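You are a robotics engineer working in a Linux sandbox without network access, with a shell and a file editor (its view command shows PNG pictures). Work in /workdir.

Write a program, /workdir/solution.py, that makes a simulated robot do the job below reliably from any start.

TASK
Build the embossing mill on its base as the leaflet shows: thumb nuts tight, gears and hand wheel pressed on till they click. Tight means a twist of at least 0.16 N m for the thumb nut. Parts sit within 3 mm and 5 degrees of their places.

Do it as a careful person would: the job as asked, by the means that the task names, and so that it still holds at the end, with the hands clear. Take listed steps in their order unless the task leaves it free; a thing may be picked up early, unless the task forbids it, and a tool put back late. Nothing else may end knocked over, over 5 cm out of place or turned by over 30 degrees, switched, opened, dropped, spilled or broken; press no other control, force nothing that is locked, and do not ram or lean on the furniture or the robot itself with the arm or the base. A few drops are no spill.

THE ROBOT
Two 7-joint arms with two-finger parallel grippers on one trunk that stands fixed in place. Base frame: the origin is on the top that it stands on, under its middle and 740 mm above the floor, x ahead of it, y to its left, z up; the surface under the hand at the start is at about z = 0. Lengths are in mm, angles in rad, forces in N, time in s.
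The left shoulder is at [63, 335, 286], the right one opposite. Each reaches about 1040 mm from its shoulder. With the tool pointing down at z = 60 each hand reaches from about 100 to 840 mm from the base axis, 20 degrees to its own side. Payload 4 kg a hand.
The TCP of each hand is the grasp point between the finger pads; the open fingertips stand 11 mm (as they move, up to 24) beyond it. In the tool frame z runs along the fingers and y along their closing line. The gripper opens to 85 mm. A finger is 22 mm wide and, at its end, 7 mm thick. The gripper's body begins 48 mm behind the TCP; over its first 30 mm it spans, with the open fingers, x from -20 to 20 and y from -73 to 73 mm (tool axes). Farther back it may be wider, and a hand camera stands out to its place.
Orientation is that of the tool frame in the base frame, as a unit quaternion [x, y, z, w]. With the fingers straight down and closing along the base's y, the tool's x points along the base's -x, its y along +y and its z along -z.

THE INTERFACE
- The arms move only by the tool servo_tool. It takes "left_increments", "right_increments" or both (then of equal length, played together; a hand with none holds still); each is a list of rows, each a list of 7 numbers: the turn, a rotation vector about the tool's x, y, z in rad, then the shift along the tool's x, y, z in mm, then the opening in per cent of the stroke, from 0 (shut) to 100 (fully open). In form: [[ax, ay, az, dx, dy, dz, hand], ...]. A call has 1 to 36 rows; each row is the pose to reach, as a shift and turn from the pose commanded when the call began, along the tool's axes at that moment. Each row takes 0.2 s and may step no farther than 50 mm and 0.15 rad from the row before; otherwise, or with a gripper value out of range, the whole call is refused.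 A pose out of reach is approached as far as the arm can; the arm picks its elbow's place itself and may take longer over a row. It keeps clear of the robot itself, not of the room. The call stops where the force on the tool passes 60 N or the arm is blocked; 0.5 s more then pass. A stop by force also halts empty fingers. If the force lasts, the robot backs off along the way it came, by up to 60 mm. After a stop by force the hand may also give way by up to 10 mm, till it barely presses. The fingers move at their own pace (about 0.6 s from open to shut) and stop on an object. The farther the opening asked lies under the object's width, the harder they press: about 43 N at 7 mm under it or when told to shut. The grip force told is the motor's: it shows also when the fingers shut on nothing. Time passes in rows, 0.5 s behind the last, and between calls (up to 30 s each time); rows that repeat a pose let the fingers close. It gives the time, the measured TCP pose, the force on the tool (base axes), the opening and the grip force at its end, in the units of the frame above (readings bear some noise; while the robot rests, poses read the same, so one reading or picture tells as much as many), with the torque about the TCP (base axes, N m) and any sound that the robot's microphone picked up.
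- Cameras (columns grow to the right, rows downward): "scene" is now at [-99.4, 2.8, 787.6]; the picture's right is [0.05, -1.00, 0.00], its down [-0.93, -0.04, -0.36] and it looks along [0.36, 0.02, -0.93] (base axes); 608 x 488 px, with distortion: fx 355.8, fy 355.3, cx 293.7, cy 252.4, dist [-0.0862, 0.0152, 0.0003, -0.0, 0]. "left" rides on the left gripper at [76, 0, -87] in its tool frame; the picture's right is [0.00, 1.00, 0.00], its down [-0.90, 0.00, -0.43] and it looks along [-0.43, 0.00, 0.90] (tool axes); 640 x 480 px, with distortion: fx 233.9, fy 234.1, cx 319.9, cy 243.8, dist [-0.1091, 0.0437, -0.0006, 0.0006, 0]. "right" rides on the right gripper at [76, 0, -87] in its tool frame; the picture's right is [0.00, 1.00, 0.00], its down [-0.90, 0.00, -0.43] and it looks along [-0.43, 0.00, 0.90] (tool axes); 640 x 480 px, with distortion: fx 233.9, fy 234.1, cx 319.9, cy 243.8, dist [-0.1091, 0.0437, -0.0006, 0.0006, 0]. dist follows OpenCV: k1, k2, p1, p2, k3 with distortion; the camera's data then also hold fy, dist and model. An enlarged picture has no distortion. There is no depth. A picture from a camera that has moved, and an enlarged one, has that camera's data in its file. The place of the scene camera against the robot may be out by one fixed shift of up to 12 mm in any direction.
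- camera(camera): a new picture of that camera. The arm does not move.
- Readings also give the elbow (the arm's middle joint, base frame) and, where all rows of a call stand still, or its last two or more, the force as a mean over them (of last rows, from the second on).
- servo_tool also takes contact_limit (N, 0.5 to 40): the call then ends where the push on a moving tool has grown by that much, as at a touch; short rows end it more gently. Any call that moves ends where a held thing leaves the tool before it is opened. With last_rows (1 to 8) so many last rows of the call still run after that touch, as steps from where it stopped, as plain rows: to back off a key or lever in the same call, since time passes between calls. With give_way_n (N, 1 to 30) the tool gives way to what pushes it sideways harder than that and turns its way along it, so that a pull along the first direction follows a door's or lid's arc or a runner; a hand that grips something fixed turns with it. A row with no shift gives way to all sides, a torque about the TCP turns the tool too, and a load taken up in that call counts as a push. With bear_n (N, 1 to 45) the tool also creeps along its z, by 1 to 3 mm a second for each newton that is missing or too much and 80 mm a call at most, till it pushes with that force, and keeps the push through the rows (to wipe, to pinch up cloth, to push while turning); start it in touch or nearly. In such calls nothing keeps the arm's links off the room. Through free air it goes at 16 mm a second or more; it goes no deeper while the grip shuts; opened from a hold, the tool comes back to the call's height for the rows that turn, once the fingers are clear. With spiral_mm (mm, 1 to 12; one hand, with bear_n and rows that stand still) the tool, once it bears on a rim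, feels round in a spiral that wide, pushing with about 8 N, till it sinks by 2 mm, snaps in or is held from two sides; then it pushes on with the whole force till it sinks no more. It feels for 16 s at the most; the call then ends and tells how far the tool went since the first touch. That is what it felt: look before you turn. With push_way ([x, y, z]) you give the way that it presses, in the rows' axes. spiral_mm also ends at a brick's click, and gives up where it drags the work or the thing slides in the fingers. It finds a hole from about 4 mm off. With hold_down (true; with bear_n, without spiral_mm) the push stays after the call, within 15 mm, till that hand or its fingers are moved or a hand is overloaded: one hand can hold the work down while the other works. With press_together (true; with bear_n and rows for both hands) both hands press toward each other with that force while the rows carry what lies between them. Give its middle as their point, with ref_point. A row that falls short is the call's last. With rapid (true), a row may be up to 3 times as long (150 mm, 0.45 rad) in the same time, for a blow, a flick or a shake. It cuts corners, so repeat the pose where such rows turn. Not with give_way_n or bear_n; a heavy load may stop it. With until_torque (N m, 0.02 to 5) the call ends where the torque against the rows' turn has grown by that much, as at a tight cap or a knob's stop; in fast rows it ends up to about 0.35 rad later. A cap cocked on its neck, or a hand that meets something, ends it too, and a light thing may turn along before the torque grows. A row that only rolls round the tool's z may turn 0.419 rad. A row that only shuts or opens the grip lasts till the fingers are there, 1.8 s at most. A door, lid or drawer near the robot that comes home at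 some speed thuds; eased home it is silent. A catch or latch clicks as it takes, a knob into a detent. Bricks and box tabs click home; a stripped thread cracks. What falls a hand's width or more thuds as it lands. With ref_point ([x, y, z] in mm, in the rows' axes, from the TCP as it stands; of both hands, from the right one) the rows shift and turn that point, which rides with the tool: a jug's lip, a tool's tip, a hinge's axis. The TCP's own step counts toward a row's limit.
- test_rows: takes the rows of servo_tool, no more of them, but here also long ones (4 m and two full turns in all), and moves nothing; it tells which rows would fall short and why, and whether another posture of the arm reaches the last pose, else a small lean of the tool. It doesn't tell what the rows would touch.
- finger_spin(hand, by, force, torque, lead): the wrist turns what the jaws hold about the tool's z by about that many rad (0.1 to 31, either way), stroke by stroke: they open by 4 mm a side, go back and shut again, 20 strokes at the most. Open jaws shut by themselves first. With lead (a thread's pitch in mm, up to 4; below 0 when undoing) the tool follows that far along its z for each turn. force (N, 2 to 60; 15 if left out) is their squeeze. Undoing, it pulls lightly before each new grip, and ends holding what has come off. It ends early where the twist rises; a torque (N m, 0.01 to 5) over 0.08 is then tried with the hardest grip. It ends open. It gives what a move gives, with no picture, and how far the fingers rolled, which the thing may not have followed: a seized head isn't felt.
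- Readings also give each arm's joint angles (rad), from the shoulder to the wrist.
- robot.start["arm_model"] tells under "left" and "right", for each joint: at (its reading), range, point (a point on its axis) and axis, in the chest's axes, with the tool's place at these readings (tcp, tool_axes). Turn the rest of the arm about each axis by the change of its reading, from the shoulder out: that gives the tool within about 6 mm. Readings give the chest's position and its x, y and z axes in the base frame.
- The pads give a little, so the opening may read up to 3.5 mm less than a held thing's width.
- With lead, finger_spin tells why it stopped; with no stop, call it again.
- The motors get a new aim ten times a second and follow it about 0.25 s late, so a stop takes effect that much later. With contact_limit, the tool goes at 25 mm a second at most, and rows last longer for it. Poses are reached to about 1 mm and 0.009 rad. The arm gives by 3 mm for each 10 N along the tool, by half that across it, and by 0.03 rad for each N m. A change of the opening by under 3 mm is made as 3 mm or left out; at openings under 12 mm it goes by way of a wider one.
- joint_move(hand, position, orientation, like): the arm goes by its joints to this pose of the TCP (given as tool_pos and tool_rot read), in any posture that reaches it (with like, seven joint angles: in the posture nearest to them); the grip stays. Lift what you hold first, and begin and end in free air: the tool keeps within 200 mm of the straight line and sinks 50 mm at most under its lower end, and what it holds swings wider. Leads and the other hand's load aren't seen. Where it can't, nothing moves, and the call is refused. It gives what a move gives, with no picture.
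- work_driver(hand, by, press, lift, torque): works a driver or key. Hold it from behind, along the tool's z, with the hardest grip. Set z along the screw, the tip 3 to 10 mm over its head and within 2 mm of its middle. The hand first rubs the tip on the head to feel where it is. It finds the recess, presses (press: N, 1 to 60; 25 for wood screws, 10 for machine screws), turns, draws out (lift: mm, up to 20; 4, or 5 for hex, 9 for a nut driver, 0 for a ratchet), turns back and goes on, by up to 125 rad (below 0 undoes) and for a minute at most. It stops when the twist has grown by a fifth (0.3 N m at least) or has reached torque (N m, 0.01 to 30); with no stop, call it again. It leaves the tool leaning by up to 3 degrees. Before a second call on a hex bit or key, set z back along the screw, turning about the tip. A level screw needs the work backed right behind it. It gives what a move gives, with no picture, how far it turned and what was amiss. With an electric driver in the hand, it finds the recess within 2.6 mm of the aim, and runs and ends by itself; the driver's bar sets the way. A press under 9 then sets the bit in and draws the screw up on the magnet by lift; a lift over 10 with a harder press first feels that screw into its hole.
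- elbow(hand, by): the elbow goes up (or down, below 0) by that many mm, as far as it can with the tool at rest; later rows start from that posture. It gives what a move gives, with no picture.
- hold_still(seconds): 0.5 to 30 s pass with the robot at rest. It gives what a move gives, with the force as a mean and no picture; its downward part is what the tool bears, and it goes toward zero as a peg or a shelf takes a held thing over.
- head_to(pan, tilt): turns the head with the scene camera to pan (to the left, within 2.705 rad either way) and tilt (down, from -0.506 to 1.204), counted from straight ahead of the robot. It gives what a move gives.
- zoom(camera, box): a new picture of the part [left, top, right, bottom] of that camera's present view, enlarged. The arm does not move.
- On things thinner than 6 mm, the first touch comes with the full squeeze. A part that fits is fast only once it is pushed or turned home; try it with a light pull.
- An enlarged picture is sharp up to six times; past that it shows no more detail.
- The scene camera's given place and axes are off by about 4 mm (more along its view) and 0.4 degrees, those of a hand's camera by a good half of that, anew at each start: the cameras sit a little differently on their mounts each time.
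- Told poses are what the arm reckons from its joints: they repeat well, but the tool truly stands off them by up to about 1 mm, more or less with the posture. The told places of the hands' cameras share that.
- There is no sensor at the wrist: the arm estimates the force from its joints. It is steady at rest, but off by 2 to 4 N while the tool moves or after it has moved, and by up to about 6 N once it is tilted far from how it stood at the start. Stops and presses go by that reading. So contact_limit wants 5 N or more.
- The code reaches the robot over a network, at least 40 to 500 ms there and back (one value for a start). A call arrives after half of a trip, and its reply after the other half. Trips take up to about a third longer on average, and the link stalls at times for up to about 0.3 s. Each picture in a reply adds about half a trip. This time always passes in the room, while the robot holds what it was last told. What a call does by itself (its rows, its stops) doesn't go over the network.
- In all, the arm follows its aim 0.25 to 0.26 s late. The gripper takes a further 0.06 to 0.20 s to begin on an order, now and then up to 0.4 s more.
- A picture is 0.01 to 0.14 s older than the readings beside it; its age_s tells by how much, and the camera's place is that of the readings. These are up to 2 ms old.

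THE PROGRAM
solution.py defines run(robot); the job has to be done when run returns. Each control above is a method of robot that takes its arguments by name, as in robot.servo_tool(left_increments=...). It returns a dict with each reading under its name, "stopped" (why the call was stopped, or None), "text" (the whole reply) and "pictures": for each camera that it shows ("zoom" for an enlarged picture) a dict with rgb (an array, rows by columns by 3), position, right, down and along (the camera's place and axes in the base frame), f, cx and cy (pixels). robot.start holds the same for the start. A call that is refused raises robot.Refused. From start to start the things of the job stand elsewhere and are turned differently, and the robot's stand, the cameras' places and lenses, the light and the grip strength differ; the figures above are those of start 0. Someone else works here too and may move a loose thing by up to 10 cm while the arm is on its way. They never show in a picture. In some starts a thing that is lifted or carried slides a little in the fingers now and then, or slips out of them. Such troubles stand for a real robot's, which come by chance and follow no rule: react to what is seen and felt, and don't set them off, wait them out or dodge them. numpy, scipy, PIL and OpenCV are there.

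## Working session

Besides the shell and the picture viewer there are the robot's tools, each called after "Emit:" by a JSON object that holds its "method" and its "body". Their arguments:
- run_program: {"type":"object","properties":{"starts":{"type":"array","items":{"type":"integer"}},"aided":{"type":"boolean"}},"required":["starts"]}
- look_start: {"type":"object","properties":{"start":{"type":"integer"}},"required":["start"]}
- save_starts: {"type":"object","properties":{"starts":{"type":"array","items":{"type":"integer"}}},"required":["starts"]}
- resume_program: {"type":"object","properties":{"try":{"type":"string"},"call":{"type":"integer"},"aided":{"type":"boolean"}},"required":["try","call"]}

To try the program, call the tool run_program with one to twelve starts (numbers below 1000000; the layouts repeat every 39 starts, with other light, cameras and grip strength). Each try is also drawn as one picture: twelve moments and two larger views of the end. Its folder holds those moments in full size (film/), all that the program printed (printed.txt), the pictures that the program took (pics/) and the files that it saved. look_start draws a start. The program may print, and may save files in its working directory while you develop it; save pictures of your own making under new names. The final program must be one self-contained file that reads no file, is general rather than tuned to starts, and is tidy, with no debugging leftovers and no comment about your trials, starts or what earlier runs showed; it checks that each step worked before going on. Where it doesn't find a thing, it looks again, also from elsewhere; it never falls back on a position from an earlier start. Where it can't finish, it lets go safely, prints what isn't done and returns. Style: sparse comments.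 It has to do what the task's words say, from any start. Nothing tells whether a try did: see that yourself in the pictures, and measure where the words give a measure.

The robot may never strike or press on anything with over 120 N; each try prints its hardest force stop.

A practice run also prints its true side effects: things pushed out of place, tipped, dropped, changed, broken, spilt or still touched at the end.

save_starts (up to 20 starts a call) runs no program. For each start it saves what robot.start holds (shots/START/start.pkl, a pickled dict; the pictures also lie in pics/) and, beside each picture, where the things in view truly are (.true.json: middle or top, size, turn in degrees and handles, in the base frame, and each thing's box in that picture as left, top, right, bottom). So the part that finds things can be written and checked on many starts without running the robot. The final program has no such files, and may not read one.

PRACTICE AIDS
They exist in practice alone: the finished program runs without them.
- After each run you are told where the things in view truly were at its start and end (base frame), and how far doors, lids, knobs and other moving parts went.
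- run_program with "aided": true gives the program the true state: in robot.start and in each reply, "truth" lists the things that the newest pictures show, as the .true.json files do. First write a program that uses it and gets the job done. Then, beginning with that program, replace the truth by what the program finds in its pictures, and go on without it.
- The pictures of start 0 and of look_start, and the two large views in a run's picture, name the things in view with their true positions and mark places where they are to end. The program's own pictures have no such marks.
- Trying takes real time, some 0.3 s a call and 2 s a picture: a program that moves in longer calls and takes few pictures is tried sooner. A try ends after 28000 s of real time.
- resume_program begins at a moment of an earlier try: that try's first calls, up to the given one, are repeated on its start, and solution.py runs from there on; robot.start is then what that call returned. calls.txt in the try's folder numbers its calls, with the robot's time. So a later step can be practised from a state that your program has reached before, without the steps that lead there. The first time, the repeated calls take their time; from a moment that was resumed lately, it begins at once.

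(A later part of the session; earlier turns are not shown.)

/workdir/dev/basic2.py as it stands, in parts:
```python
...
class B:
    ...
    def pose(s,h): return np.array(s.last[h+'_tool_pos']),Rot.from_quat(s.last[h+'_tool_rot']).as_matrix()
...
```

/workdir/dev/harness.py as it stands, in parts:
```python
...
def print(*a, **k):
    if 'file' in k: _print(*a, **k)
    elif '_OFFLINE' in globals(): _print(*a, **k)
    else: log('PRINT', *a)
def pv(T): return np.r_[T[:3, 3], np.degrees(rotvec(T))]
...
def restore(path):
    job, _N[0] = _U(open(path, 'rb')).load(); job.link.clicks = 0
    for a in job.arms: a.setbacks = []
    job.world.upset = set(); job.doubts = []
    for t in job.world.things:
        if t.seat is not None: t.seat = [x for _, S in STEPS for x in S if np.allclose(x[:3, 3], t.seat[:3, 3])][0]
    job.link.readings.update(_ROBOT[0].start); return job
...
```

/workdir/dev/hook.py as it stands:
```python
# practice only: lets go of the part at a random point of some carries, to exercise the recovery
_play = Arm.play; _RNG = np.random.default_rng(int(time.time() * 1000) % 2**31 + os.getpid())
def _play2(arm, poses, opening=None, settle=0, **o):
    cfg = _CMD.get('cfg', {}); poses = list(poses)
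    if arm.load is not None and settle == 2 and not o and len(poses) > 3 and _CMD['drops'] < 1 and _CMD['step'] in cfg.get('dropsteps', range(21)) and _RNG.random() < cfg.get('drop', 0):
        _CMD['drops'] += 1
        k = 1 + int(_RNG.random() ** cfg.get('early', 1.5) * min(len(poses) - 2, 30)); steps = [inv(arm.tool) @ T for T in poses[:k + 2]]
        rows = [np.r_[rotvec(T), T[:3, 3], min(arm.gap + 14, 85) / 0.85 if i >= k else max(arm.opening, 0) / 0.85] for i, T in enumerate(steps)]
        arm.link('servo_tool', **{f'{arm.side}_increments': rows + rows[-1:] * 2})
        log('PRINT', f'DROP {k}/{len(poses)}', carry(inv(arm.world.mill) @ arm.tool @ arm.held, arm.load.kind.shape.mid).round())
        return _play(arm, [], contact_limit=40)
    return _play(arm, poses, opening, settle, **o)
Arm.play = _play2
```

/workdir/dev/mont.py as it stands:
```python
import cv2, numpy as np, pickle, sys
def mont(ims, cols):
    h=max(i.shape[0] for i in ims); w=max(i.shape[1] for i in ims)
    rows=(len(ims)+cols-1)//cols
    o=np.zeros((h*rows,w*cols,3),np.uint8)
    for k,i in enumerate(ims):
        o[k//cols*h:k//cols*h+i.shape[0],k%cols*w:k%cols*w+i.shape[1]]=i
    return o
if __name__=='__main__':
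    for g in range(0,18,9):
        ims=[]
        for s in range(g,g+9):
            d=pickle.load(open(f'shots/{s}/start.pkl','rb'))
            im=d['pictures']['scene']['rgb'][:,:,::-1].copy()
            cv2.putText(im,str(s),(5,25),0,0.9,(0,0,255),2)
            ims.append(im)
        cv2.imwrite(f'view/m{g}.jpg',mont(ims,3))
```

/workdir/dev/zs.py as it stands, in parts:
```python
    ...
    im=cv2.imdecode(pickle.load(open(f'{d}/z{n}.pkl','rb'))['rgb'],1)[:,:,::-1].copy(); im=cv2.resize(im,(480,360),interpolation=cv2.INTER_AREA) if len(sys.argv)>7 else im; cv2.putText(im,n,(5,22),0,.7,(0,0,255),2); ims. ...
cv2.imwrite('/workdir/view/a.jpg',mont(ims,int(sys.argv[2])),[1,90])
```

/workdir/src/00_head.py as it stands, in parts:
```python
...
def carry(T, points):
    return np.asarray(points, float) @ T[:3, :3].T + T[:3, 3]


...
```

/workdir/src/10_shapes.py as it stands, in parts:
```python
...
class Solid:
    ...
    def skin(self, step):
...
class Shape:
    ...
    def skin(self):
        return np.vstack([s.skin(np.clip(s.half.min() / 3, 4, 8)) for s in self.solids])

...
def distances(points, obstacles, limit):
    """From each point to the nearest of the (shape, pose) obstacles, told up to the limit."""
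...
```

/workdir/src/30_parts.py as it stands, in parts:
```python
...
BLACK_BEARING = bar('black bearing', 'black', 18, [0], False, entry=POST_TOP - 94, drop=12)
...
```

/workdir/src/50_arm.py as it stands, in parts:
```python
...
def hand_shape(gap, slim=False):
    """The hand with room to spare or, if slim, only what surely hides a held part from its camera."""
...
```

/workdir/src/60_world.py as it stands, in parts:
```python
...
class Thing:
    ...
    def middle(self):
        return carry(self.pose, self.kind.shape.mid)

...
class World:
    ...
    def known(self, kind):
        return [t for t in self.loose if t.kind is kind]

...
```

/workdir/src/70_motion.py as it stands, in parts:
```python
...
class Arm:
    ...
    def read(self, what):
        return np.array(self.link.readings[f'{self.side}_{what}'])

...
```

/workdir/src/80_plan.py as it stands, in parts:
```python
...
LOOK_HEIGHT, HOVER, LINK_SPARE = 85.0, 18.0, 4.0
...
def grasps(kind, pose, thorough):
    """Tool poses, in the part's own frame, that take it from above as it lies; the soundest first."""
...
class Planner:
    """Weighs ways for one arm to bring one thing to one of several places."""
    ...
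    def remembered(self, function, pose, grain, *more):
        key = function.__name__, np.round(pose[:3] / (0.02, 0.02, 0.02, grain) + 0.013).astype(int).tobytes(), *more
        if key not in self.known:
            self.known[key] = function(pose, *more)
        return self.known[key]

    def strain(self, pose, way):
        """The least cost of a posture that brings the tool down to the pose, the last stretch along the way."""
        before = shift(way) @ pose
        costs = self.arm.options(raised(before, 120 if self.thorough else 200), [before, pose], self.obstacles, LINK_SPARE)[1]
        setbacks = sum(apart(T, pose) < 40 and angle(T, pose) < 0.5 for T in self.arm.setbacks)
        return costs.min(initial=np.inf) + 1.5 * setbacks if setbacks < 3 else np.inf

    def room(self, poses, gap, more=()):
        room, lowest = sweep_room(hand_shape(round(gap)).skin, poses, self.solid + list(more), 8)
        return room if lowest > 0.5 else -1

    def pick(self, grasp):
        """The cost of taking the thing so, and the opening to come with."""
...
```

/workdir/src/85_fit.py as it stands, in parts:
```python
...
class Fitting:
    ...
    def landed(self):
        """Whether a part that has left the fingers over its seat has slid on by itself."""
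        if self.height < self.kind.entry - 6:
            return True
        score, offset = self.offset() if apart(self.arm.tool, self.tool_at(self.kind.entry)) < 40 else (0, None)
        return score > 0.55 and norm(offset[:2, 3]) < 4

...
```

```bash
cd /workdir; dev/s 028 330
```

```text
## 028_start13
  1 feed t@28: [36 DROP 1/10 [165. 141. 130.]] [37 left fingers]
  2 feed t@57: thud65 [65 DROP 17/20 [-49.   0. 126.]] [66 left fingers] [85 fingers did not close on feed table] !!RuntimeError: CAP
## 028_start14
  3 side c@58: thud66 [66 DROP 3/11 [-77. -29. 166.]] [67 left fingers] sp
  4 side c@90: RELOC thud131 [131 DROP 9/27 [ 241. -227.  391.]] [132 left fingers] RELOC [159 left fingers] RELOC SL175(0.56 4,-5,1d) RELOC sp
  6 white @226: [233 DROP 3/15 [  7. 190. 123.]] OFF237[0.67, 0.2, 0.08, 3.76, 0.04, 0.08] OFF243[0.32, -0.93, -0.48, 3.15, -0.68, 0.42]
  8 patter@261: [269 DROP 6/10 [  0.  -7. 187.]] [270 patterned roller left fingers] OFF291[0.42, 0.65, 0.96, -1.62, 0.63, 0.01]
  9 black @291: [298 DROP 11/16 [ 24. -38. 215.]] [299 left fingers] [301 SEARCH]
  10 black@323: sp
  11 press@342: sp OFF359[0.69, 0.76, -0.71, -4.29, 0.02, -0.03]
  13 top b@376: OFF387[0.31, -0.09, -0.1, 3.18, 0.26, 0.05]
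  15 thumb@406: thud414 [414 DROP 3/15 [ -30. -333.  188.]] thud415 [415 left fingers] [422 SEARCH]
  16 thumb@472: thud480 [480 DROP 16/19 [-30.  70. 199.]] thud481 [481 left fingers] OFF497[0.4, -0.15, 0.29, -0.2, -0.22, -0.13] [497 left fingers] OFF513[0.39, 0.58, 0.04, 5.23, -0.06, -0.02] [513 left fingers] OFF531[0.47, -0.65, 0.46, -1.03, 0.04, -0.27] [531 left fingers] OFF549[0.41, 0.09, 0.08, -0.36, 0.06, 0.06] [549 left 
## 028_start15
  4 side c@74: RELOC [84 DROP 2/14 [-80. 164.  91.]] [85 left fingers] RELOC SL113(0.51 1,-1,-1d) sp
  6 white @149: [156 DROP 2/8 [ 41. 202. 133.]] OFF160[0.31, 0.67, 0.27, 4.5, 0.81, 0.35]
  7 white @160: sp
  8 patter@176: [184 DROP 5/10 [ 34.   2. 178.]] [185 patterned roller left fingers] [187 SEARCH] SL206(0.54 6,-7,1d)
  9 black @214: [218 something is in way of fingers at black ] [228 something is in way of fingers at black ] [239 something is in way of fingers at black ] [249 something is in way of fingers at black ]
  10 black@271: [276 something is in way of fingers at black ] [287 something is in way of fingers at black ] [298 something is in way of fingers at black ] [309 something is in way of fingers at black ] [319 something is in way of fingers at black ] [330 something is in way of fingers at black ] [341 something is in way of finger
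  11 press@454: OFF470[0.51, -0.27, -0.72, -2.63, 0.05, -0.01]
  12 press@470: [479 DROP 1/18 [228. 462. 103.]] OFF483[0.0, -0.0, 0.0, 0.0, 0.0, 0.0]
  13 top b@483: sp sp OFF502[0.52, 1.08, -1.55, -4.06, -0.49, -0.95]
  16 thumb@543: [557 SQUARE [ -4.01  -7.15  29.61 155.39  89.]
  17 thumb@571: [583 SQUARE [  2.73   2.43  30.67 161.93  67.]
  18 yello@597: [606 DROP 18/21 [  -0. -119.  119.]] OFF608[0.19, -0.44, 0.62, 9.19, -0.51, 0.07] [608 yellow gear left fingers] [623 yellow gear has slid too far in fingers] sp [658 right arm fell short: None]
## 028_start16
  1 feed t@29: thud37 [37 DROP 7/13 [111.  59. 160.]] [38 left fingers] SL52(0.63 2,-5,-7d) [52 has slid too far in fingers]
  2 feed t@77: thud86 [86 DROP 27/32 [-40.   2. 172.]] [87 left fingers] [94 SEARCH] !!RuntimeError: CAP
## 028_start18
  3 side c@58: OFF69[0.18, -0.21, -0.92, 10.02, -0.44, 0.01]
  4 side c@69: RELOC thud78 [78 DROP 12/20 [170. 300. 143.]] [79 left fingers] sp
  5 plain @102: OFF117[0.32, 1.54, -0.02, -0.67, -0.52, 0.0]
  6 white @117: OFF132[0.47, -1.32, -1.26, 14.62, 0.77, 0.37]
  7 white @132: SL142(0.88 -0,5,-0d) sp sp sp sp sp sp sp [175 does not go onto its seat] OFF196[0.0, 0.0, 0.0, 0.0, 0.0, 0.0]
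  8 patter@196: OFF212[0.33, 0.78, -0.25, 0.36, 0.31, 0.01]
  10 black@227: [235 DROP 6/13 [ 77.  16. 177.]] [236 left fingers] RELOC SL251(0.8 8,-4,-6d) sp
  12 press@276: sp
  13 top b@293: sp OFF309[0.69, 0.43, 0.55, -4.8, -2.65, 0.44]
  14 thumb@309: [317 DROP 1/10 [  29. -159.  136.]] [318 SQUARE [   1.62   -0.13   29.44 -142.45 ] OFF333[0.35, 0.04, -0.59, -0.44, 0.04, -0.17]
  15 thumb@333: thud343 [343 DROP 3/15 [  28. -231.  129.]] [344 SQUARE [   0.33    0.51   29.21 -178.39 ] OFF356[0.3, 0.33, -0.28, 9.51, -0.04, -0.05]
  16 thumb@356: SL363(0.63 -2,8,1d) [363 right arm has no free way] [370 SEARCH] thud432 [432 DROP 6/9 [  37. -106.  163.]] OFF434[0.39, -0.06, -0.21, 15.44, 0.02, -0.0] [434 left fingers] [441 SEARCH] !!RuntimeError: CAP
## 028_start19
  3 side c@56: thud66 [66 DROP 5/18 [-32. 157. 148.]] OFF70[0.11, -0.01, -0.02, 0.59, -0.01, 0.06]
  4 side c@70: [70 SEARCH] RELOC
  5 plain @121: OFF136[0.36, -1.14, 0.06, -0.18, -0.27, 0.01]
  6 white @136: OFF153[0.4, 0.17, 0.13, -1.94, -0.11, -0.06]
  7 white @153: OFF169[0.92, 0.48, -0.38, 1.59, -1.99, -0.79]
  8 patter@169: SL176(0.53 -1,5,-6d) SL178(0.56 1,-4,6d)
  9 black @184: sp OFF199[0.9, -0.2, 0.01, 1.48, -0.22, 0.98]
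  10 black@199: [207 SHOVE [113.06 -60.66   8.97]] [216 SHOVE [108.56 -19.37   8.83]] !!<run_path>.Hopeless: no hand can take the black bearing
## 028_start21
  3 side c@58: thud67 [67 DROP 8/10 [  1.  70. 181.]] OFF69[0.15, -0.2, 0.11, 15.44, -0.02, 0.03] [69 left fingers] [76 SEARCH] SL92(0.83 1,3,4d)
  4 side c@99: RELOC
  7 white @208: [208 SEARCH] RELOC thud237 [237 left fingers] RELOC sp sp
  9 black @289: sp
  10 black@304: thud312 [312 DROP 5/19 [-15. 142. 177.]] [313 left fingers] sp
  11 press@334: sp
  12 press@350: thud358 [358 DROP 3/16 [ -6. 364. 129.]] OFF362[0.0, 0.0, 0.0, 0.0, -0.0, 0.0]
  13 top b@362: OFF378[0.57, 0.18, 0.48, -3.49, 0.95, 0.12]
  14 thumb@378: sp
  15 thumb@400: [408 fingers did not close on thumb nut] [421 DROP 1/12 [ -34. -411.  104.]] [422 SQUARE [   0.68   -1.62   29.34 -109.25 ] OFF435[0.27, 0.09, -0.26, 0.26, 0.21, 0.16]
  16 thumb@435: thud443 [443 DROP 8/14 [ 26.  15. 202.]] [444 left fingers] [446 SEARCH] RELOC [483 SQUARE [   3.61   -2.18   30.14 -161.83 ]
  17 thumb@497: RELOC [503 fingers did not close on thumb nut] RELOC [515 fingers did not close on thumb nut] RELOC [526 fingers did not close on thumb nut] RELOC [538 fingers did not close on thumb nut] RELOC [550 fingers did not close on thumb nut] RELOC [573 fingers did not close on thumb nut] RELOC [584 fingers did not close o
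  18 yello@611: [644 right arm fell short: None] [653 right arm fell short: None] [662 right arm fell short: None] FALSE
  19 blue @662: [671 DROP 2/24 [-172. -222.  130.]] [672 blue gear left fingers]
## 028_start22
  1 feed t@29: thud38 [38 DROP 11/15 [ 51.   0. 173.]] [39 left fingers] SL53(0.69 7,0,0d) [54 left fingers]
  2 feed t@74: [79 SEARCH] [97 fingers did not close on feed table] !!RuntimeError: CAP
## 028_start23
  1 feed t@28: [36 left fingers]
  2 feed t@57: RELOC SL64(0.48 1,-4,-0d) SL66(0.52 2,5,-2d) RELOC
  3 side c@103: sp
  5 plain @136: [144 plain roller left fingers]
  6 white @164: sp
  7 white @179: sp
  9 black @212: sp
  10 black@229: sp
  11 press@245: thud253 [253 DROP 7/16 [-44. 123. 151.]] [254 left fingers] sp
  12 press@275: [281 fingers did not close on pressure pad] [294 DROP 30/41 [ 45.  13. 155.]] [295 left fingers] [305 SHOVE [351.    37.44  71.88]] !!<run_path>.Hopeless: no hand can take the pressure pad
## 028_start24
  1 feed t@28: [36 DROP 4/9 [ 80.  24. 159.]] [37 left fingers] [52 fingers did not close on feed table] SL66(0.72 -0,6,-0d)
  2 feed t@72: RELOC SL81(0.46 -1,1,-4d) SL93(0.63 1,-0,-6d) [93 has slid too far in fingers] [103 SEARCH] !!RuntimeError: CAP
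## 028_start25
  2 feed t@44: thud53 [53 DROP 13/18 [-50.  -0. 220.]] [54 left fingers] RELOC SL71(0.56 3,-5,2d) RELOC
  3 side c@106: [114 DROP 1/9 [-149. -102.  131.]] OFF118[0.16, -0.27, -0.01, 15.37, 0.46, 0.63]
  4 side c@118: RELOC thud126 [126 DROP 20/22 [177. 440.  50.]] [127 left fingers] SL143(0.86 5,2,0d) sp
  5 plain @151: [159 DROP 2/10 [ 74. -45. 155.]] [160 plain roller left fingers] OFF182[0.24, 1.38, 0.68, 2.81, -0.97, -0.0]
  6 white @182: sp OFF201[0.86, -0.09, -0.57, 2.41, 0.51, -1.62]
  7 white @201: [201 SEARCH] thud220 [220 DROP 10/19 [114. 148. 167.]] [221 left fingers] RELOC sp OFF256[0.46, 0.09, 0.01, -1.38, -0.76, -0.3]
  8 patter@256: [264 DROP 4/9 [ 38. -21. 174.]] [265 patterned roller left fingers] RELOC [277 fingers did not close on patterned rolle] RELOC [287 LEAN ar: 49 N] [287 right arm fell short: stopped in row 3 (] [288 SEARCH] [288 right arm has no free way] [290 SEARCH] [290 right arm has no free way] [290 SEARCH] [290 right arm has 
## 028_start26
  1 feed t@29: thud37 [37 DROP 11/16 [ 87.  21. 170.]] [38 left fingers]
  2 feed t@64: [70 SEARCH] !!RuntimeError: CAP
```

```bash
cd /workdir && for s in 13 16 22 24 26; do echo "#### $s"; grep -E "^\[[0-9]+ [0-9]+s r[0-9]+\] (update|PRINT|choose|=====)" runs/028_start$s/log.txt | sed -e 's/np.float64//g; s/array//g; s/  */ /g' | awk '/===== 2/{f=1} f' | python3 -c "
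import sys,re
for l in sys.stdin:
    l=l.strip()
    if ' update ' in l:
        h=l.split('[(')[0][:40]; l=h+' '+' '.join(re.findall(r\"\('feed table', ([^)]*)\)\",l))
    print(l[:150])
"; done
```

```text
#### 13
[57 150s r490] ===== 2 feed table
[57 150s r492] choose ('feed table', 'left', 3.48, 'grasp', ([ 0. , -0. , 55.64, -127.26, 127.26, 0.05]), 'tilt', 0, 'open', (70.0), 'rel', 0.0, ([-50
[60 157s r521] update 17  358.7, 437.3, 26.8, 112, 'r0t0', 1.62
[60 157s r523] choose ('feed table', 'left', 2.08, 'grasp', ([ -0. , 0. , 55.64, 127.26, -127.26, 0.04]), 'tilt', 0, 'open', (70.0), 'rel', 0.0, ([-50
[65 171s r537] PRINT DROP 17/20 [-49. 0. 126.]
[66 173s r538] PRINT the feed table left the fingers; trying again
[71 180s r588] update 16  
[72 180s r663] update 16  
[73 180s r1128] update 17 STRAY  234.8, -0.2, 105.2, 90, 'r0t5', 1.04
[73 180s r1130] choose ('feed table', 'left', 2.44, 'grasp', ([ -0. , -3.85, 61.41, -124.79, 124.79, 5.3 ]), 'tilt', 0, 'open', (70.0), 'rel', 0.0, ([
[76 235s r1173] update 16  
[77 235s r1211] update 16  
[78 235s r1530] update 17 STRAY  271.7, 0.6, 41.5, 90, 'r0t0', 0.91
[78 235s r1543] choose ('feed table', 'left', 3.58, 'grasp', ([ 0. , 22. , 60.63, -127.28, 127.28, 0. ]), 'tilt', 0, 'open', (70.0), 'rel', 0.0, ([-50
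[80 283s r1597] update 17  271.1, 2.0, 41.5, 90, 'r0t0', 1.01
[81 283s r1653] update 17  271.3, 2.1, 41.5, 90, 'r0t0', 1.01
[82 283s r1942] update 17 STRAY  271.3, 2.1, 41.5, 90, 'r0t0', 1.01
[82 283s r1951] choose ('feed table', 'left', 3.28, 'grasp', ([ 0. , 22. , 60.63, -127.27, 127.27, 0.02]), 'tilt', 0, 'open', (70.0), 'rel', 0.0, ([-5
[85 333s r1971] PRINT the fingers did not close on the feed table; trying again
[90 343s r2022] update 16  
#### 16
[77 250s r1354] ===== 2 feed table
[77 250s r1368] choose ('feed table', 'left', 3.85, 'grasp', ([ -0. , -1.05, 57.45, -122.06, 122.06, 10.66]), 'tilt', 10, 'open', (70.0), 'rel', 0.0, 
[81 259s r1412] update 19  506.6, 67.2, 27.2, -180, 'r0t0', 1.37
[81 259s r1416] choose ('feed table', 'left', 2.47, 'grasp', ([ 0. , 1.05, 57.44, 122.06, 122.06, -10.65]), 'tilt', 10, 'open', (70.0), 'rel', 0.0, ([
[86 280s r1439] PRINT DROP 27/32 [-40. 2. 172.]
[87 281s r1440] PRINT the feed table left the fingers; trying again
[92 288s r1485] update 18  
[93 288s r1556] update 19  
[94 288s r1929] update 19 STRAY  298.2, -30.8, 74.4, 90, 'r0t4', 1.07
[94 288s r1929] PRINT SEARCH
[101 343s r2185] update 16  
[103 378s r2457] update 17 STRAY  310.8, -151.6, 118.3, 90, 'r0t2', 1.16
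[105 412s r2663] update 19 STRAY  
[107 447s r2976] update 19 STRAY  
#### 22
[74 240s r1280] ===== 2 feed table
[74 240s r1293] choose ('feed table', 'left', 3.92, 'grasp', ([ 0. , 2.87, 63.22, -118.68, 118.68, 16.73]), 'tilt', 45, 'open', (70.0), 'rel', 0.0, ([
[77 249s r1328] update 18  
[78 249s r1358] update 18  
[79 249s r1620] update 18 STRAY  
[79 249s r1620] PRINT SEARCH
[86 298s r1878] update 17  
[89 334s r2192] update 18 STRAY  313.0, 169.3, 122.1, 90, 'r0t9', 1.1
[89 334s r2193] choose ('feed table', 'left', 1.08, 'grasp', ([ 0. , -3.92, 57.05, -122.58, 122.58, 9.67]), 'tilt', 1, 'open', (70.0), 'rel', 0.0, ([-
[92 369s r2233] update 17  
[93 369s r2270] update 17  
[94 369s r2523] update 17 STRAY  316.5, 170.0, 65.9, 91, 'r0t18', 1.07
[94 369s r2540] choose ('feed table', 'left', 4.66, 'grasp', ([ 0. , 32.12, 65.9 , 123.46, -123.46, 7.98]), 'tilt', 12, 'open', (70.0), 'rel', 0.0, ([
[97 419s r2567] PRINT the fingers did not close on the feed table; trying again
[102 429s r2599] update 16  
[103 429s r2636] update 17  
[104 429s r2948] update 18 STRAY  309.5, 185.4, 78.6, 90, 'r0t25', 1.17
[104 429s r2953] choose ('feed table', 'left', 3.21, 'grasp', ([ -0. , 6.64, 62.83, -120.46, 120.46, 13.6 ]), 'tilt', 37, 'open', (70.0), 'rel', 0.0, 
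#### 24
[72 246s r1270] ===== 2 feed table
[72 246s r1285] choose ('feed table', 'left', 3.11, 'grasp', ([-19.17, 3.74, 27.5 , -53.09, 89.98, -89.98]), 'tilt', 33, 'open', 71, 'rel', 0.0, 'RELO
[75 254s r1315] update 18  397.4, 241.0, 21.0, -150, 'r2t75', 1.38
[75 254s r1327] choose ('feed table', 'left', 1.84, 'grasp', ([-19.17, 3.78, 27.5 , -53.02, 90.05, -90.05]), 'tilt', 32, 'open', 71, 'rel', 0.0, 'RELO
[85 285s r1385] choose ('feed table', 'left', 5.72, 'grasp', ([ 0. , 67.02, 56.39, 91.2 , 91.2 , -51.93]), 'tilt', 20, 'open', (70.0), 'rel', 0.0, ([-
[89 294s r1413] update 18  396.6, 497.8, 52.2, -42, 'r1t79', 1.38
[89 294s r1422] choose ('feed table', 'left', 4.4, 'grasp', ([ 0. , 67.07, 56.29, 91.13, 91.13, -52. ]), 'tilt', 20, 'open', (70.0), 'rel', 0.0, ([-50
[93 304s r1437] PRINT the feed table has slid too far in the fingers; trying again
[98 312s r1466] update 18  396.1, 495.7, 52.1, -43, 'r1t79', 1.37
[98 312s r1476] choose ('feed table', 'left', 6.51, 'grasp', ([ 0. , 67.06, 56.32, 91.15, -91.15, 51.98]), 'tilt', 20, 'open', (70.0), 'rel', 0.0, ([-
[101 328s r1515] update 18  
[102 328s r1549] update 18  
[103 328s r1829] update 18 STRAY  
[103 328s r1829] PRINT SEARCH
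[110 374s r2114] update 17  
[113 412s r2367] update 18 STRAY  284.0, 54.1, 111.1, 90, 'r0t16', 1.01
[113 412s r2370] choose ('feed table', 'left', 1.6, 'grasp', ([ 0. , -7.01, 61.51, -124.42, -124.42, -6.06]), 'tilt', 11, 'open', (70.0), 'rel', 0.0, 
[116 446s r2420] update 17  
[117 446s r2445] update 17  
[118 446s r2679] update 18 STRAY  233.6, 83.2, 127.1, 0, 'r0t26', 0.96
[118 446s r2681] choose ('feed table', 'left', 2.1, 'grasp', ([ -0. , 8.75, 56.17, -125.64, 125.64, 3.54]), 'tilt', 29, 'open', (70.0), 'rel', 0.0, ([
[120 495s r2730] update 17  
[121 495s r2763] update 17  
[122 495s r2985] update 18 STRAY  283.0, 31.3, 59.0, 89, 'r0t19', 1.01
[122 495s r2989] choose ('feed table', 'left', 2.67, 'grasp', ([ 0. , -11.46, 66.17, -122.55, 122.55, 9.73]), 'tilt', 10, 'open', (70.0), 'rel', 0.0, 
#### 26
[64 253s r1773] ===== 2 feed table
[64 253s r1779] choose ('feed table', 'left', 3.63, 'grasp', ([ -0. , 8.01, 65.3 , -125.14, 125.14, 4.58]), 'tilt', 30, 'open', (70.0), 'rel', 0.0, ([
[68 260s r1812] update 17  
[69 260s r1845] update 16  
[70 260s r2175] update 16 STRAY  
[70 260s r2175] PRINT SEARCH
[77 310s r2407] update 15  
[80 346s r2668] update 16 STRAY  268.7, 110.5, 112.0, 90, 'r0t1', 1.27
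[80 346s r2669] choose ('feed table', 'left', 0.62, 'grasp', ([ 0. , 0.09, 55.82, 126.71, -126.71, 1.25]), 'tilt', 0, 'open', (70.0), 'rel', 0.0, ([-5
[83 379s r2715] update 15  
[84 379s r2763] update 15  
[85 379s r3008] update 17 STRAY  306.5, 62.0, 68.0, -180, 'r0t2', 1.0
[85 379s r3009] choose ('feed table', 'left', 1.25, 'grasp', ([ -0. , 0.14, 55.93, 126.38, 126.38, -1.96]), 'tilt', 1, 'open', (70.0), 'rel', 0.0, ([-
[87 430s r3043] update 16  
[88 430s r3070] update 17  
[89 430s r3216] update 18 STRAY  265.3, -2.2, 61.4, 90, 'r0t1', 1.19
[89 430s r3218] choose ('feed table', 'left', 1.35, 'grasp', ([ 0. , 2.2 , 65.9 , 122.76, 122.76, -9.33]), 'tilt', 10, 'open', (70.0), 'rel', 0.0, ([-
[91 480s r3254] update 17  
[92 480s r3286] update 18  
```

```bash
cd /workdir && cat dev/zs.py; cat > dev/zm.py <<'EOF'
# montage across runs: dev/zm.py COLS run:n run:n ...
import sys,pickle,cv2,numpy as np
cols=int(sys.argv[1]); ims=[]
for a in sys.argv[2:]:
    d,ns=a.split(':')
    for n in ns.split(','):
        p=pickle.load(open(f'/workdir/runs/{d}/z{n}.pkl','rb')); im=cv2.imdecode(p['rgb'],1)[:,:,::-1]
        im=cv2.resize(im,(1600//cols,1200//cols),interpolation=cv2.INTER_AREA).copy(); cv2.putText(im,f'{d[-7:]}:{n}',(4,16),0,0.55,(0,0,255),2); ims.append(im)
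while len(ims)%cols: ims.append(0*ims[0])
cv2.imwrite('/workdir/view/a.jpg',np.vstack([np.hstack(ims[i:i+cols]) for i in range(0,len(ims),cols)]),[1,85])
EOF
python3 dev/zm.py 3 028_start22:77,78 028_start24:101,102 028_start26:68,69 028_start13:72 028_start16:93 028_start23:305
```

```text
# dev/zs.py RUN COLS n n n : montage of zoom pictures
import sys,pickle,cv2,glob
sys.path.insert(0,'/workdir/dev')
from mont import mont
d=sorted(glob.glob('/workdir/runs/'+sys.argv[1]+('' if '_' in sys.argv[1] else '*')))[-1]; ims=[]
for n in sys.argv[3:]:
    im=cv2.imdecode(pickle.load(open(f'{d}/z{n}.pkl','rb'))['rgb'],1)[:,:,::-1].copy(); im=cv2.resize(im,(480,360),interpolation=cv2.INTER_AREA) if len(sys.argv)>7 else im; cv2.putText(im,n,(5,22),0,.7,(0,0,255),2); ims.append(im)
cv2.imwrite('/workdir/view/a.jpg',mont(ims,int(sys.argv[2])),[1,90])
```

View /workdir/view/a.jpg

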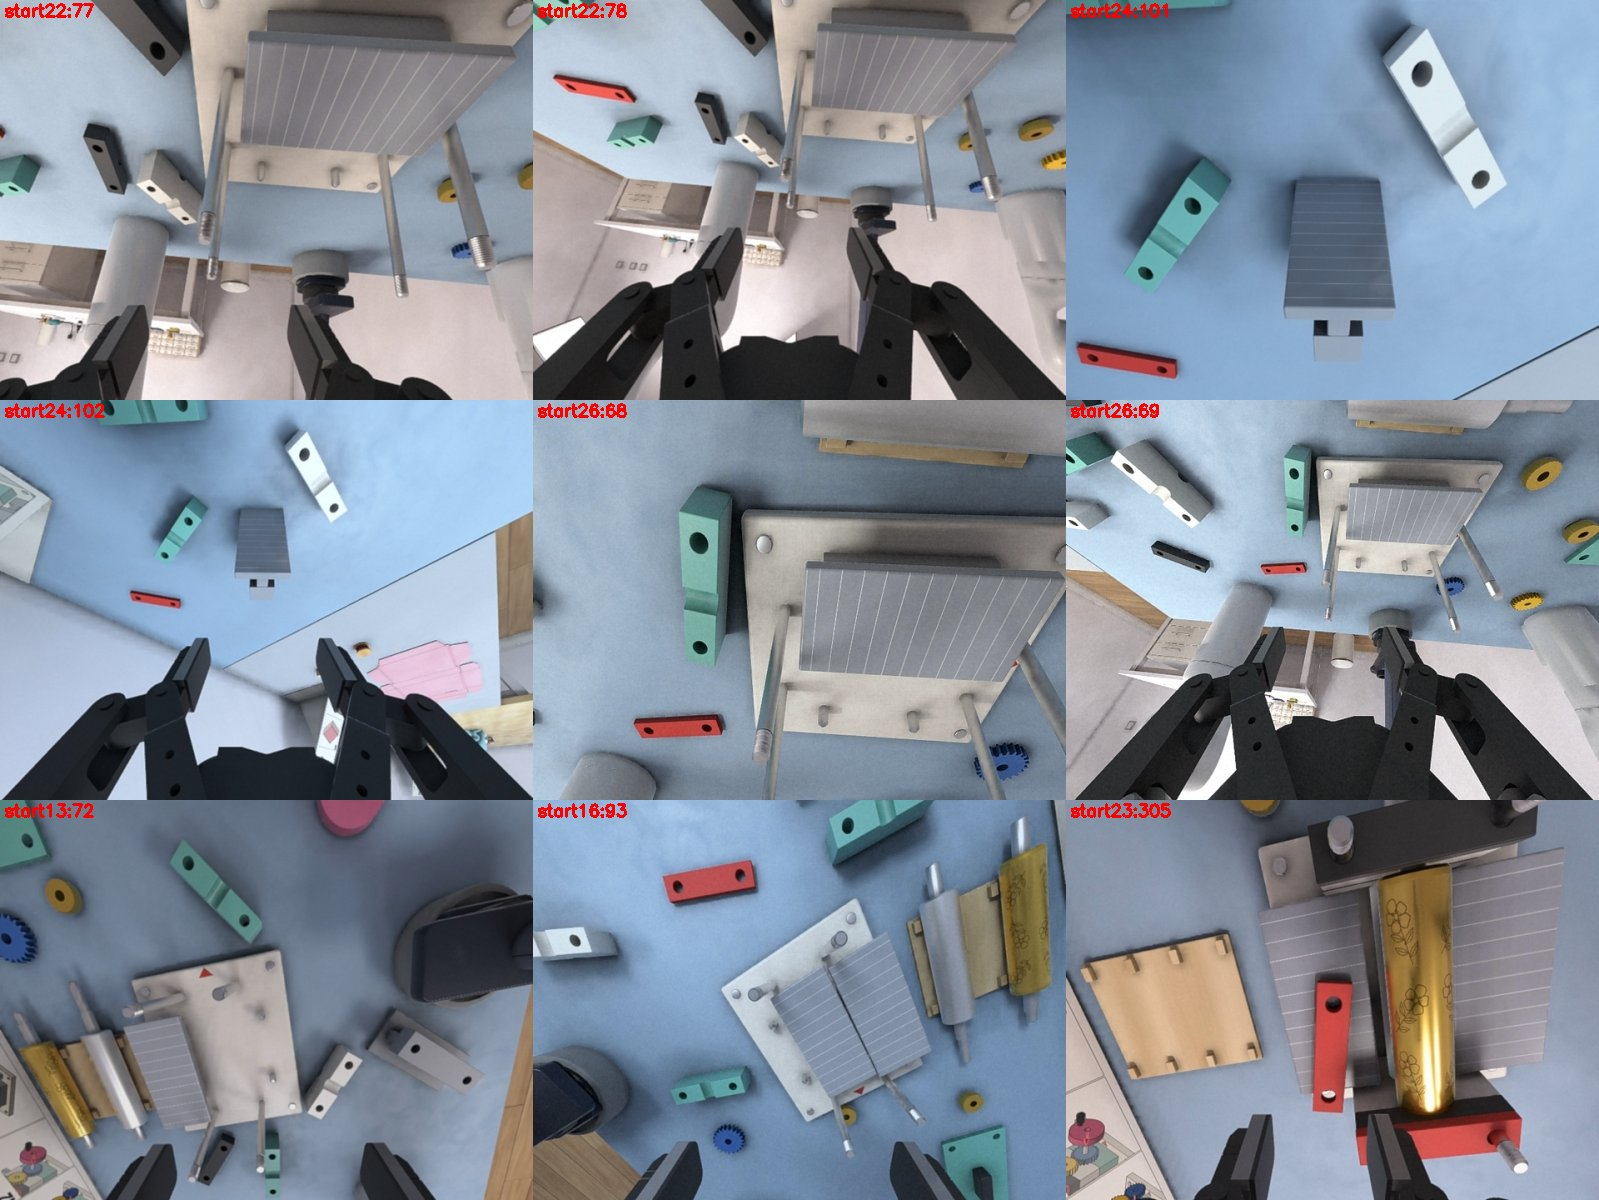

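```bash
cd /workdir
dev/l 028_start19 199 216 200 | cut -c1-260; cat > /tmp/t.py <<'EOF'
exec(open('/workdir/dev/load.py').read())
job=restore('runs/028_start19/p9.ck'); w=job.world
th=w.known(BLACK_BEARING)[0]; print(pv(th.pose), pv(w.mill), [ (t.kind.name,t.middle.round()) for t in w.loose if norm(t.middle-th.middle)<200])
for arm in job.arms:
    P=Planner(arm,th,True); G=grasps(th.kind,th.pose,True); c=collections.Counter()
    for g in G:
        tool=th.pose@g.pose; tilt=round(np.degrees(np.arccos(-tool[2,2])))*int(np.sign(tool[0,2]+1e-6))
        s=P.remembered(P.strain,tool,25,(0,0,LOOK_HEIGHT)); r=P.room([tool],26)
        c[(tilt,int(np.sign(tool[0,0])),bool(s<np.inf),bool(r>1),bool(r>1 and s<np.inf and P.pick(g)[0]<np.inf))]+=1
    print(arm.side,sorted(k for k in c if k[3]))
EOF
OMP_NUM_THREADS=1 python3 /tmp/t.py
```

```text
199 offset ('black bearing', 0.9, ([-0.2 , 0.01, 1.48, -0.22, 0.98, -0.13])) (1.5s)
199 RESULT True
199 CKPT p9 call 199
199 ===== 10 black bearing
199 choose None (43.3s)
200 sv right 1 {'cl': 40} [246.7, -111.0, 194.2] gap 85.1 F [-0.4, -1.1, -0.4]  
201 sv right 6 {} [113.7, -58.6, 232.4] gap 85.1 F [1.4, -2.3, -0.5]  
202 update 10 [('black bearing', 111.5, -59.1, 8.5, 111, 'r0t0', 1.69)]
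202 choose ('black bearing', 'left', 7.78, 'grasp', ([ 18.8 , 0. , 29.07, -179.31, -0. , -15.7 ]), 'tilt', 10, 'open', (28.0), 'rel', 9.3, ([ 0., 70., 94.])) (8.2s)
203 sv right 22 {} [525.4, -332.3, 793.0] gap 85.1 F [-2.6, -1.8, 0.9]  
204 sv right 2 {'cl': 20} [525.9, -327.9, 794.8] gap 85.1 F [-2.9, -2.5, -0.1]  
205 sv left 1 {'cl': 40} [526.3, 328.9, 794.3] gap 28.1 F [4.0, -3.3, 1.5]  
206 sv left 36 {} [105.0, -41.5, 113.2] gap 28.1 F [2.4, 0.1, -0.2]  
207 update 10 [('black bearing', 113.1, -60.7, 9.0, 111, 'r0t0', 1.79)]
207 choose None (44.8s)
207 PRINT SHOVE [113.06 -60.66 8.97]
208 sv left 2 {} [105.5, -41.1, 200.9] gap 28.1 F [1.8, 0.1, -0.5]  
209 sv left 1 {'cl': 40} [105.5, -41.1, 200.7] gap 0.0 F [1.8, 0.0, -0.6]  
210 sv left 12 {} [112.4, -119.9, 112.0] gap 0.0 F [1.1, 1.1, -0.6]  
211 sv left 2 {'cl': 9} [112.9, -119.9, 26.9] gap 0.0 F [1.1, 0.5, -0.8]  
212 sv left 2 {'cl': 15} [113.9, -73.2, 27.1] gap 0.0 F [1.3, 0.7, -0.9]  
213 sv left 3 {} [113.8, -77.8, 113.0] gap 0.0 F [2.0, 0.2, -0.4]  
214 sv left 1 {'cl': 40} [113.9, -78.0, 112.6] gap 85.1 F [1.8, 0.4, -0.6]  
215 sv left 13 {} [112.9, -16.4, 230.7] gap 85.1 F [0.9, 0.0, -1.0]  
216 update 10 [('black bearing', 108.6, -19.4, 8.8, 119, 'r0t0', 1.68)]
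216 choose None (42.0s)
216 PRINT SHOVE [108.56 -19.37 8.83]
216 Traceback (most recent call last):
[113.22 -59.53  -0.03  -0.     0.01 110.62] [247.61 -40.64   0.07  -0.02   0.06   0.07] [('thumb nut', array([ 240., -150.,    9.])), ('thumb nut', array([  86., -222.,    9.])), ('black bearing', array([113., -60.,   9.]))]
left [(-10, -1, True, True, False), (-10, 1, True, True, False)]
right [(-10, -1, False, True, False), (-10, 1, False, True, False)]
```

```bash
cd /workdir && cat > /tmp/t.py <<'EOF'
exec(open('/workdir/dev/load.py').read())
job=restore('runs/028_start19/p9.ck'); w=job.world
th=w.known(BLACK_BEARING)[0]
arm=job.arms[0]; P=Planner(arm,th,True); G=grasps(th.kind,th.pose,True); best={}
names=['room']*len(w.room)+['ped','plate','head','col']+['furn']*len(w.furniture)+['base']+[t.kind.name for t in w.things if t is not th]+['o1','o2','own']
for g in G:
    tool=th.pose@g.pose; key=tuple(tool[:3,2].round(1))+(int(np.sign(tool[1,0])),)
    pts=carry(tool,hand_shape(25).skin); d=[distances(pts,[o],12).min() for o in P.solid]; i=int(np.argmin(d))
    if key not in best or d[i]>best[key][0]: best[key]=(round(d[i],1),names[i],hand_shape(25).skin[distances(pts,[P.solid[i]],12).argmin()].round(),g.pose[:3,3].round(),[round(Planner(a,th,True).strain(tool,(0,0,LOOK_HEIGHT)),1) for a in job.arms])
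for k in sorted(best,key=lambda k:(k[3],k[1])): print(np.array(k),best[k])
EOF
OMP_NUM_THREADS=1 python3 /tmp/t.py | sed 's/np.float64//g; s/array//g'; python3 dev/zm.py 2 028_start19:202,207,216 028_start13:72
```

```text
[ 0.2 -0.7 -0.7 -1. ] ((-11.6), 'plate', ([ -21.,   33., -119.]), ([-17.,   0.,  34.]), [(inf), (inf)])
[ 0.3 -0.7 -0.6 -1. ] ((-12.8), 'plate', ([  -6.,   39., -134.]), ([-24.,   0.,  29.]), [(inf), (inf)])
[ 0.2 -0.6 -0.8 -1. ] ((-11.8), 'plate', ([ -21.,   33., -111.]), ([-13.,   0.,  28.]), [(inf), (inf)])
[ 0.2 -0.5 -0.9 -1. ] ((-12.3), 'plate', ([ -58.,   20., -118.]), ([-22.,   0.,  31.]), [(inf), (inf)])
[ 0.1 -0.3 -0.9 -1. ] ((-10.1), 'plate', ([-58.,  20., -92.]), ([-21.,   0.,  38.]), [(0.6), (1.2)])
[ 0.1 -0.2 -1.  -1. ] ((-3.5), 'plate', ([-58.,  20., -96.]), ([-27.,   0.,  27.]), [(0.4), (0.7)])
[-0. -0. -1. -1.] ((-1.4), 'feed table', ([ 14., -51., -36.]), ([-22.,   0.,  32.]), [(0.0), (0.9)])
[-0.1  0.2 -1.  -1. ] ((2.0), 'plate', ([-30.,  20., -79.]), ([26.,  0., 37.]), [(0.2), (inf)])
[-0.1  0.3 -0.9 -1. ] ((0.6), 'feed table', ([ 14., -59., -36.]), ([21.,  0., 38.]), [(0.0), (inf)])
[-0.2  0.5 -0.9 -1. ] ((-2.0), 'feed table', ([ 14., -59., -49.]), ([24.,  0., 28.]), [(0.3), (inf)])
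[-0.2  0.6 -0.8 -1. ] ((-2.8), 'white bearing', ([ -9., -69., -72.]), ([-52.,   0.,  28.]), [(0.4), (inf)])
[-0.2  0.7 -0.7 -1. ] ((-2.6), 'black bearing', ([-14., -69., -85.]), ([-38.,   0.,  35.]), [(0.4), (inf)])
[-0.3  0.7 -0.6 -1. ] ((-1.6), 'white bearing', ([-14., -69., -59.]), ([-51.,   0.,  28.]), [(inf), (inf)])
[ 0.2 -0.7 -0.7  1. ] ((-12.1), 'ped', ([ 14., -69., -85.]), ([-5.,  0., 35.]), [(inf), (inf)])
[ 0.3 -0.7 -0.6  1. ] ((-12.8), 'plate', ([   0.,  -39., -126.]), ([-24.,   0.,  29.]), [(inf), (inf)])
[ 0.2 -0.6 -0.8  1. ] ((-12.4), 'plate', ([  17.,  -35., -111.]), ([-5.,  0., 28.]), [(inf), (inf)])
[ 0.2 -0.5 -0.9  1. ] ((-10.0), 'plate', ([  58.,  -12., -118.]), ([-24.,   0.,  28.]), [(inf), (inf)])
[ 0.1 -0.3 -0.9  1. ] ((-10.6), 'plate', ([  62.,  -16., -104.]), ([-8.,  0., 30.]), [(inf), (inf)])
[ 0.1 -0.2 -1.   1. ] ((-5.9), 'plate', ([ 72.,  -7., -89.]), ([ 2.,  0., 37.]), [(0.5), (0.4)])
[-0. -0. -1.  1.] ((0.3), 'feed table', ([-14.,  59., -32.]), ([ 9.,  0., 36.]), [(0.7), (0.3)])
[-0.1  0.2 -1.   1. ] ((2.0), 'plate', ([ 30., -22., -79.]), ([26.,  0., 37.]), [(0.7), (inf)])
[-0.1  0.3 -0.9  1. ] ((0.6), 'feed table', ([-14.,  59., -36.]), ([21.,  0., 38.]), [(0.7), (inf)])
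[-0.2  0.5 -0.9  1. ] ((-2.0), 'feed table', ([-14.,  59., -49.]), ([24.,  0., 28.]), [(1.0), (inf)])
[-0.2  0.6 -0.8  1. ] ((-2.8), 'white bearing', ([  9.,  69., -72.]), ([-52.,   0.,  28.]), [(1.2), (inf)])
[-0.2  0.7 -0.7  1. ] ((-2.6), 'black bearing', ([ 14.,  69., -85.]), ([-38.,   0.,  35.]), [(1.2), (inf)])
[-0.3  0.7 -0.6  1. ] ((-1.6), 'white bearing', ([ 14.,  69., -59.]), ([-51.,   0.,  28.]), [(inf), (inf)])
```

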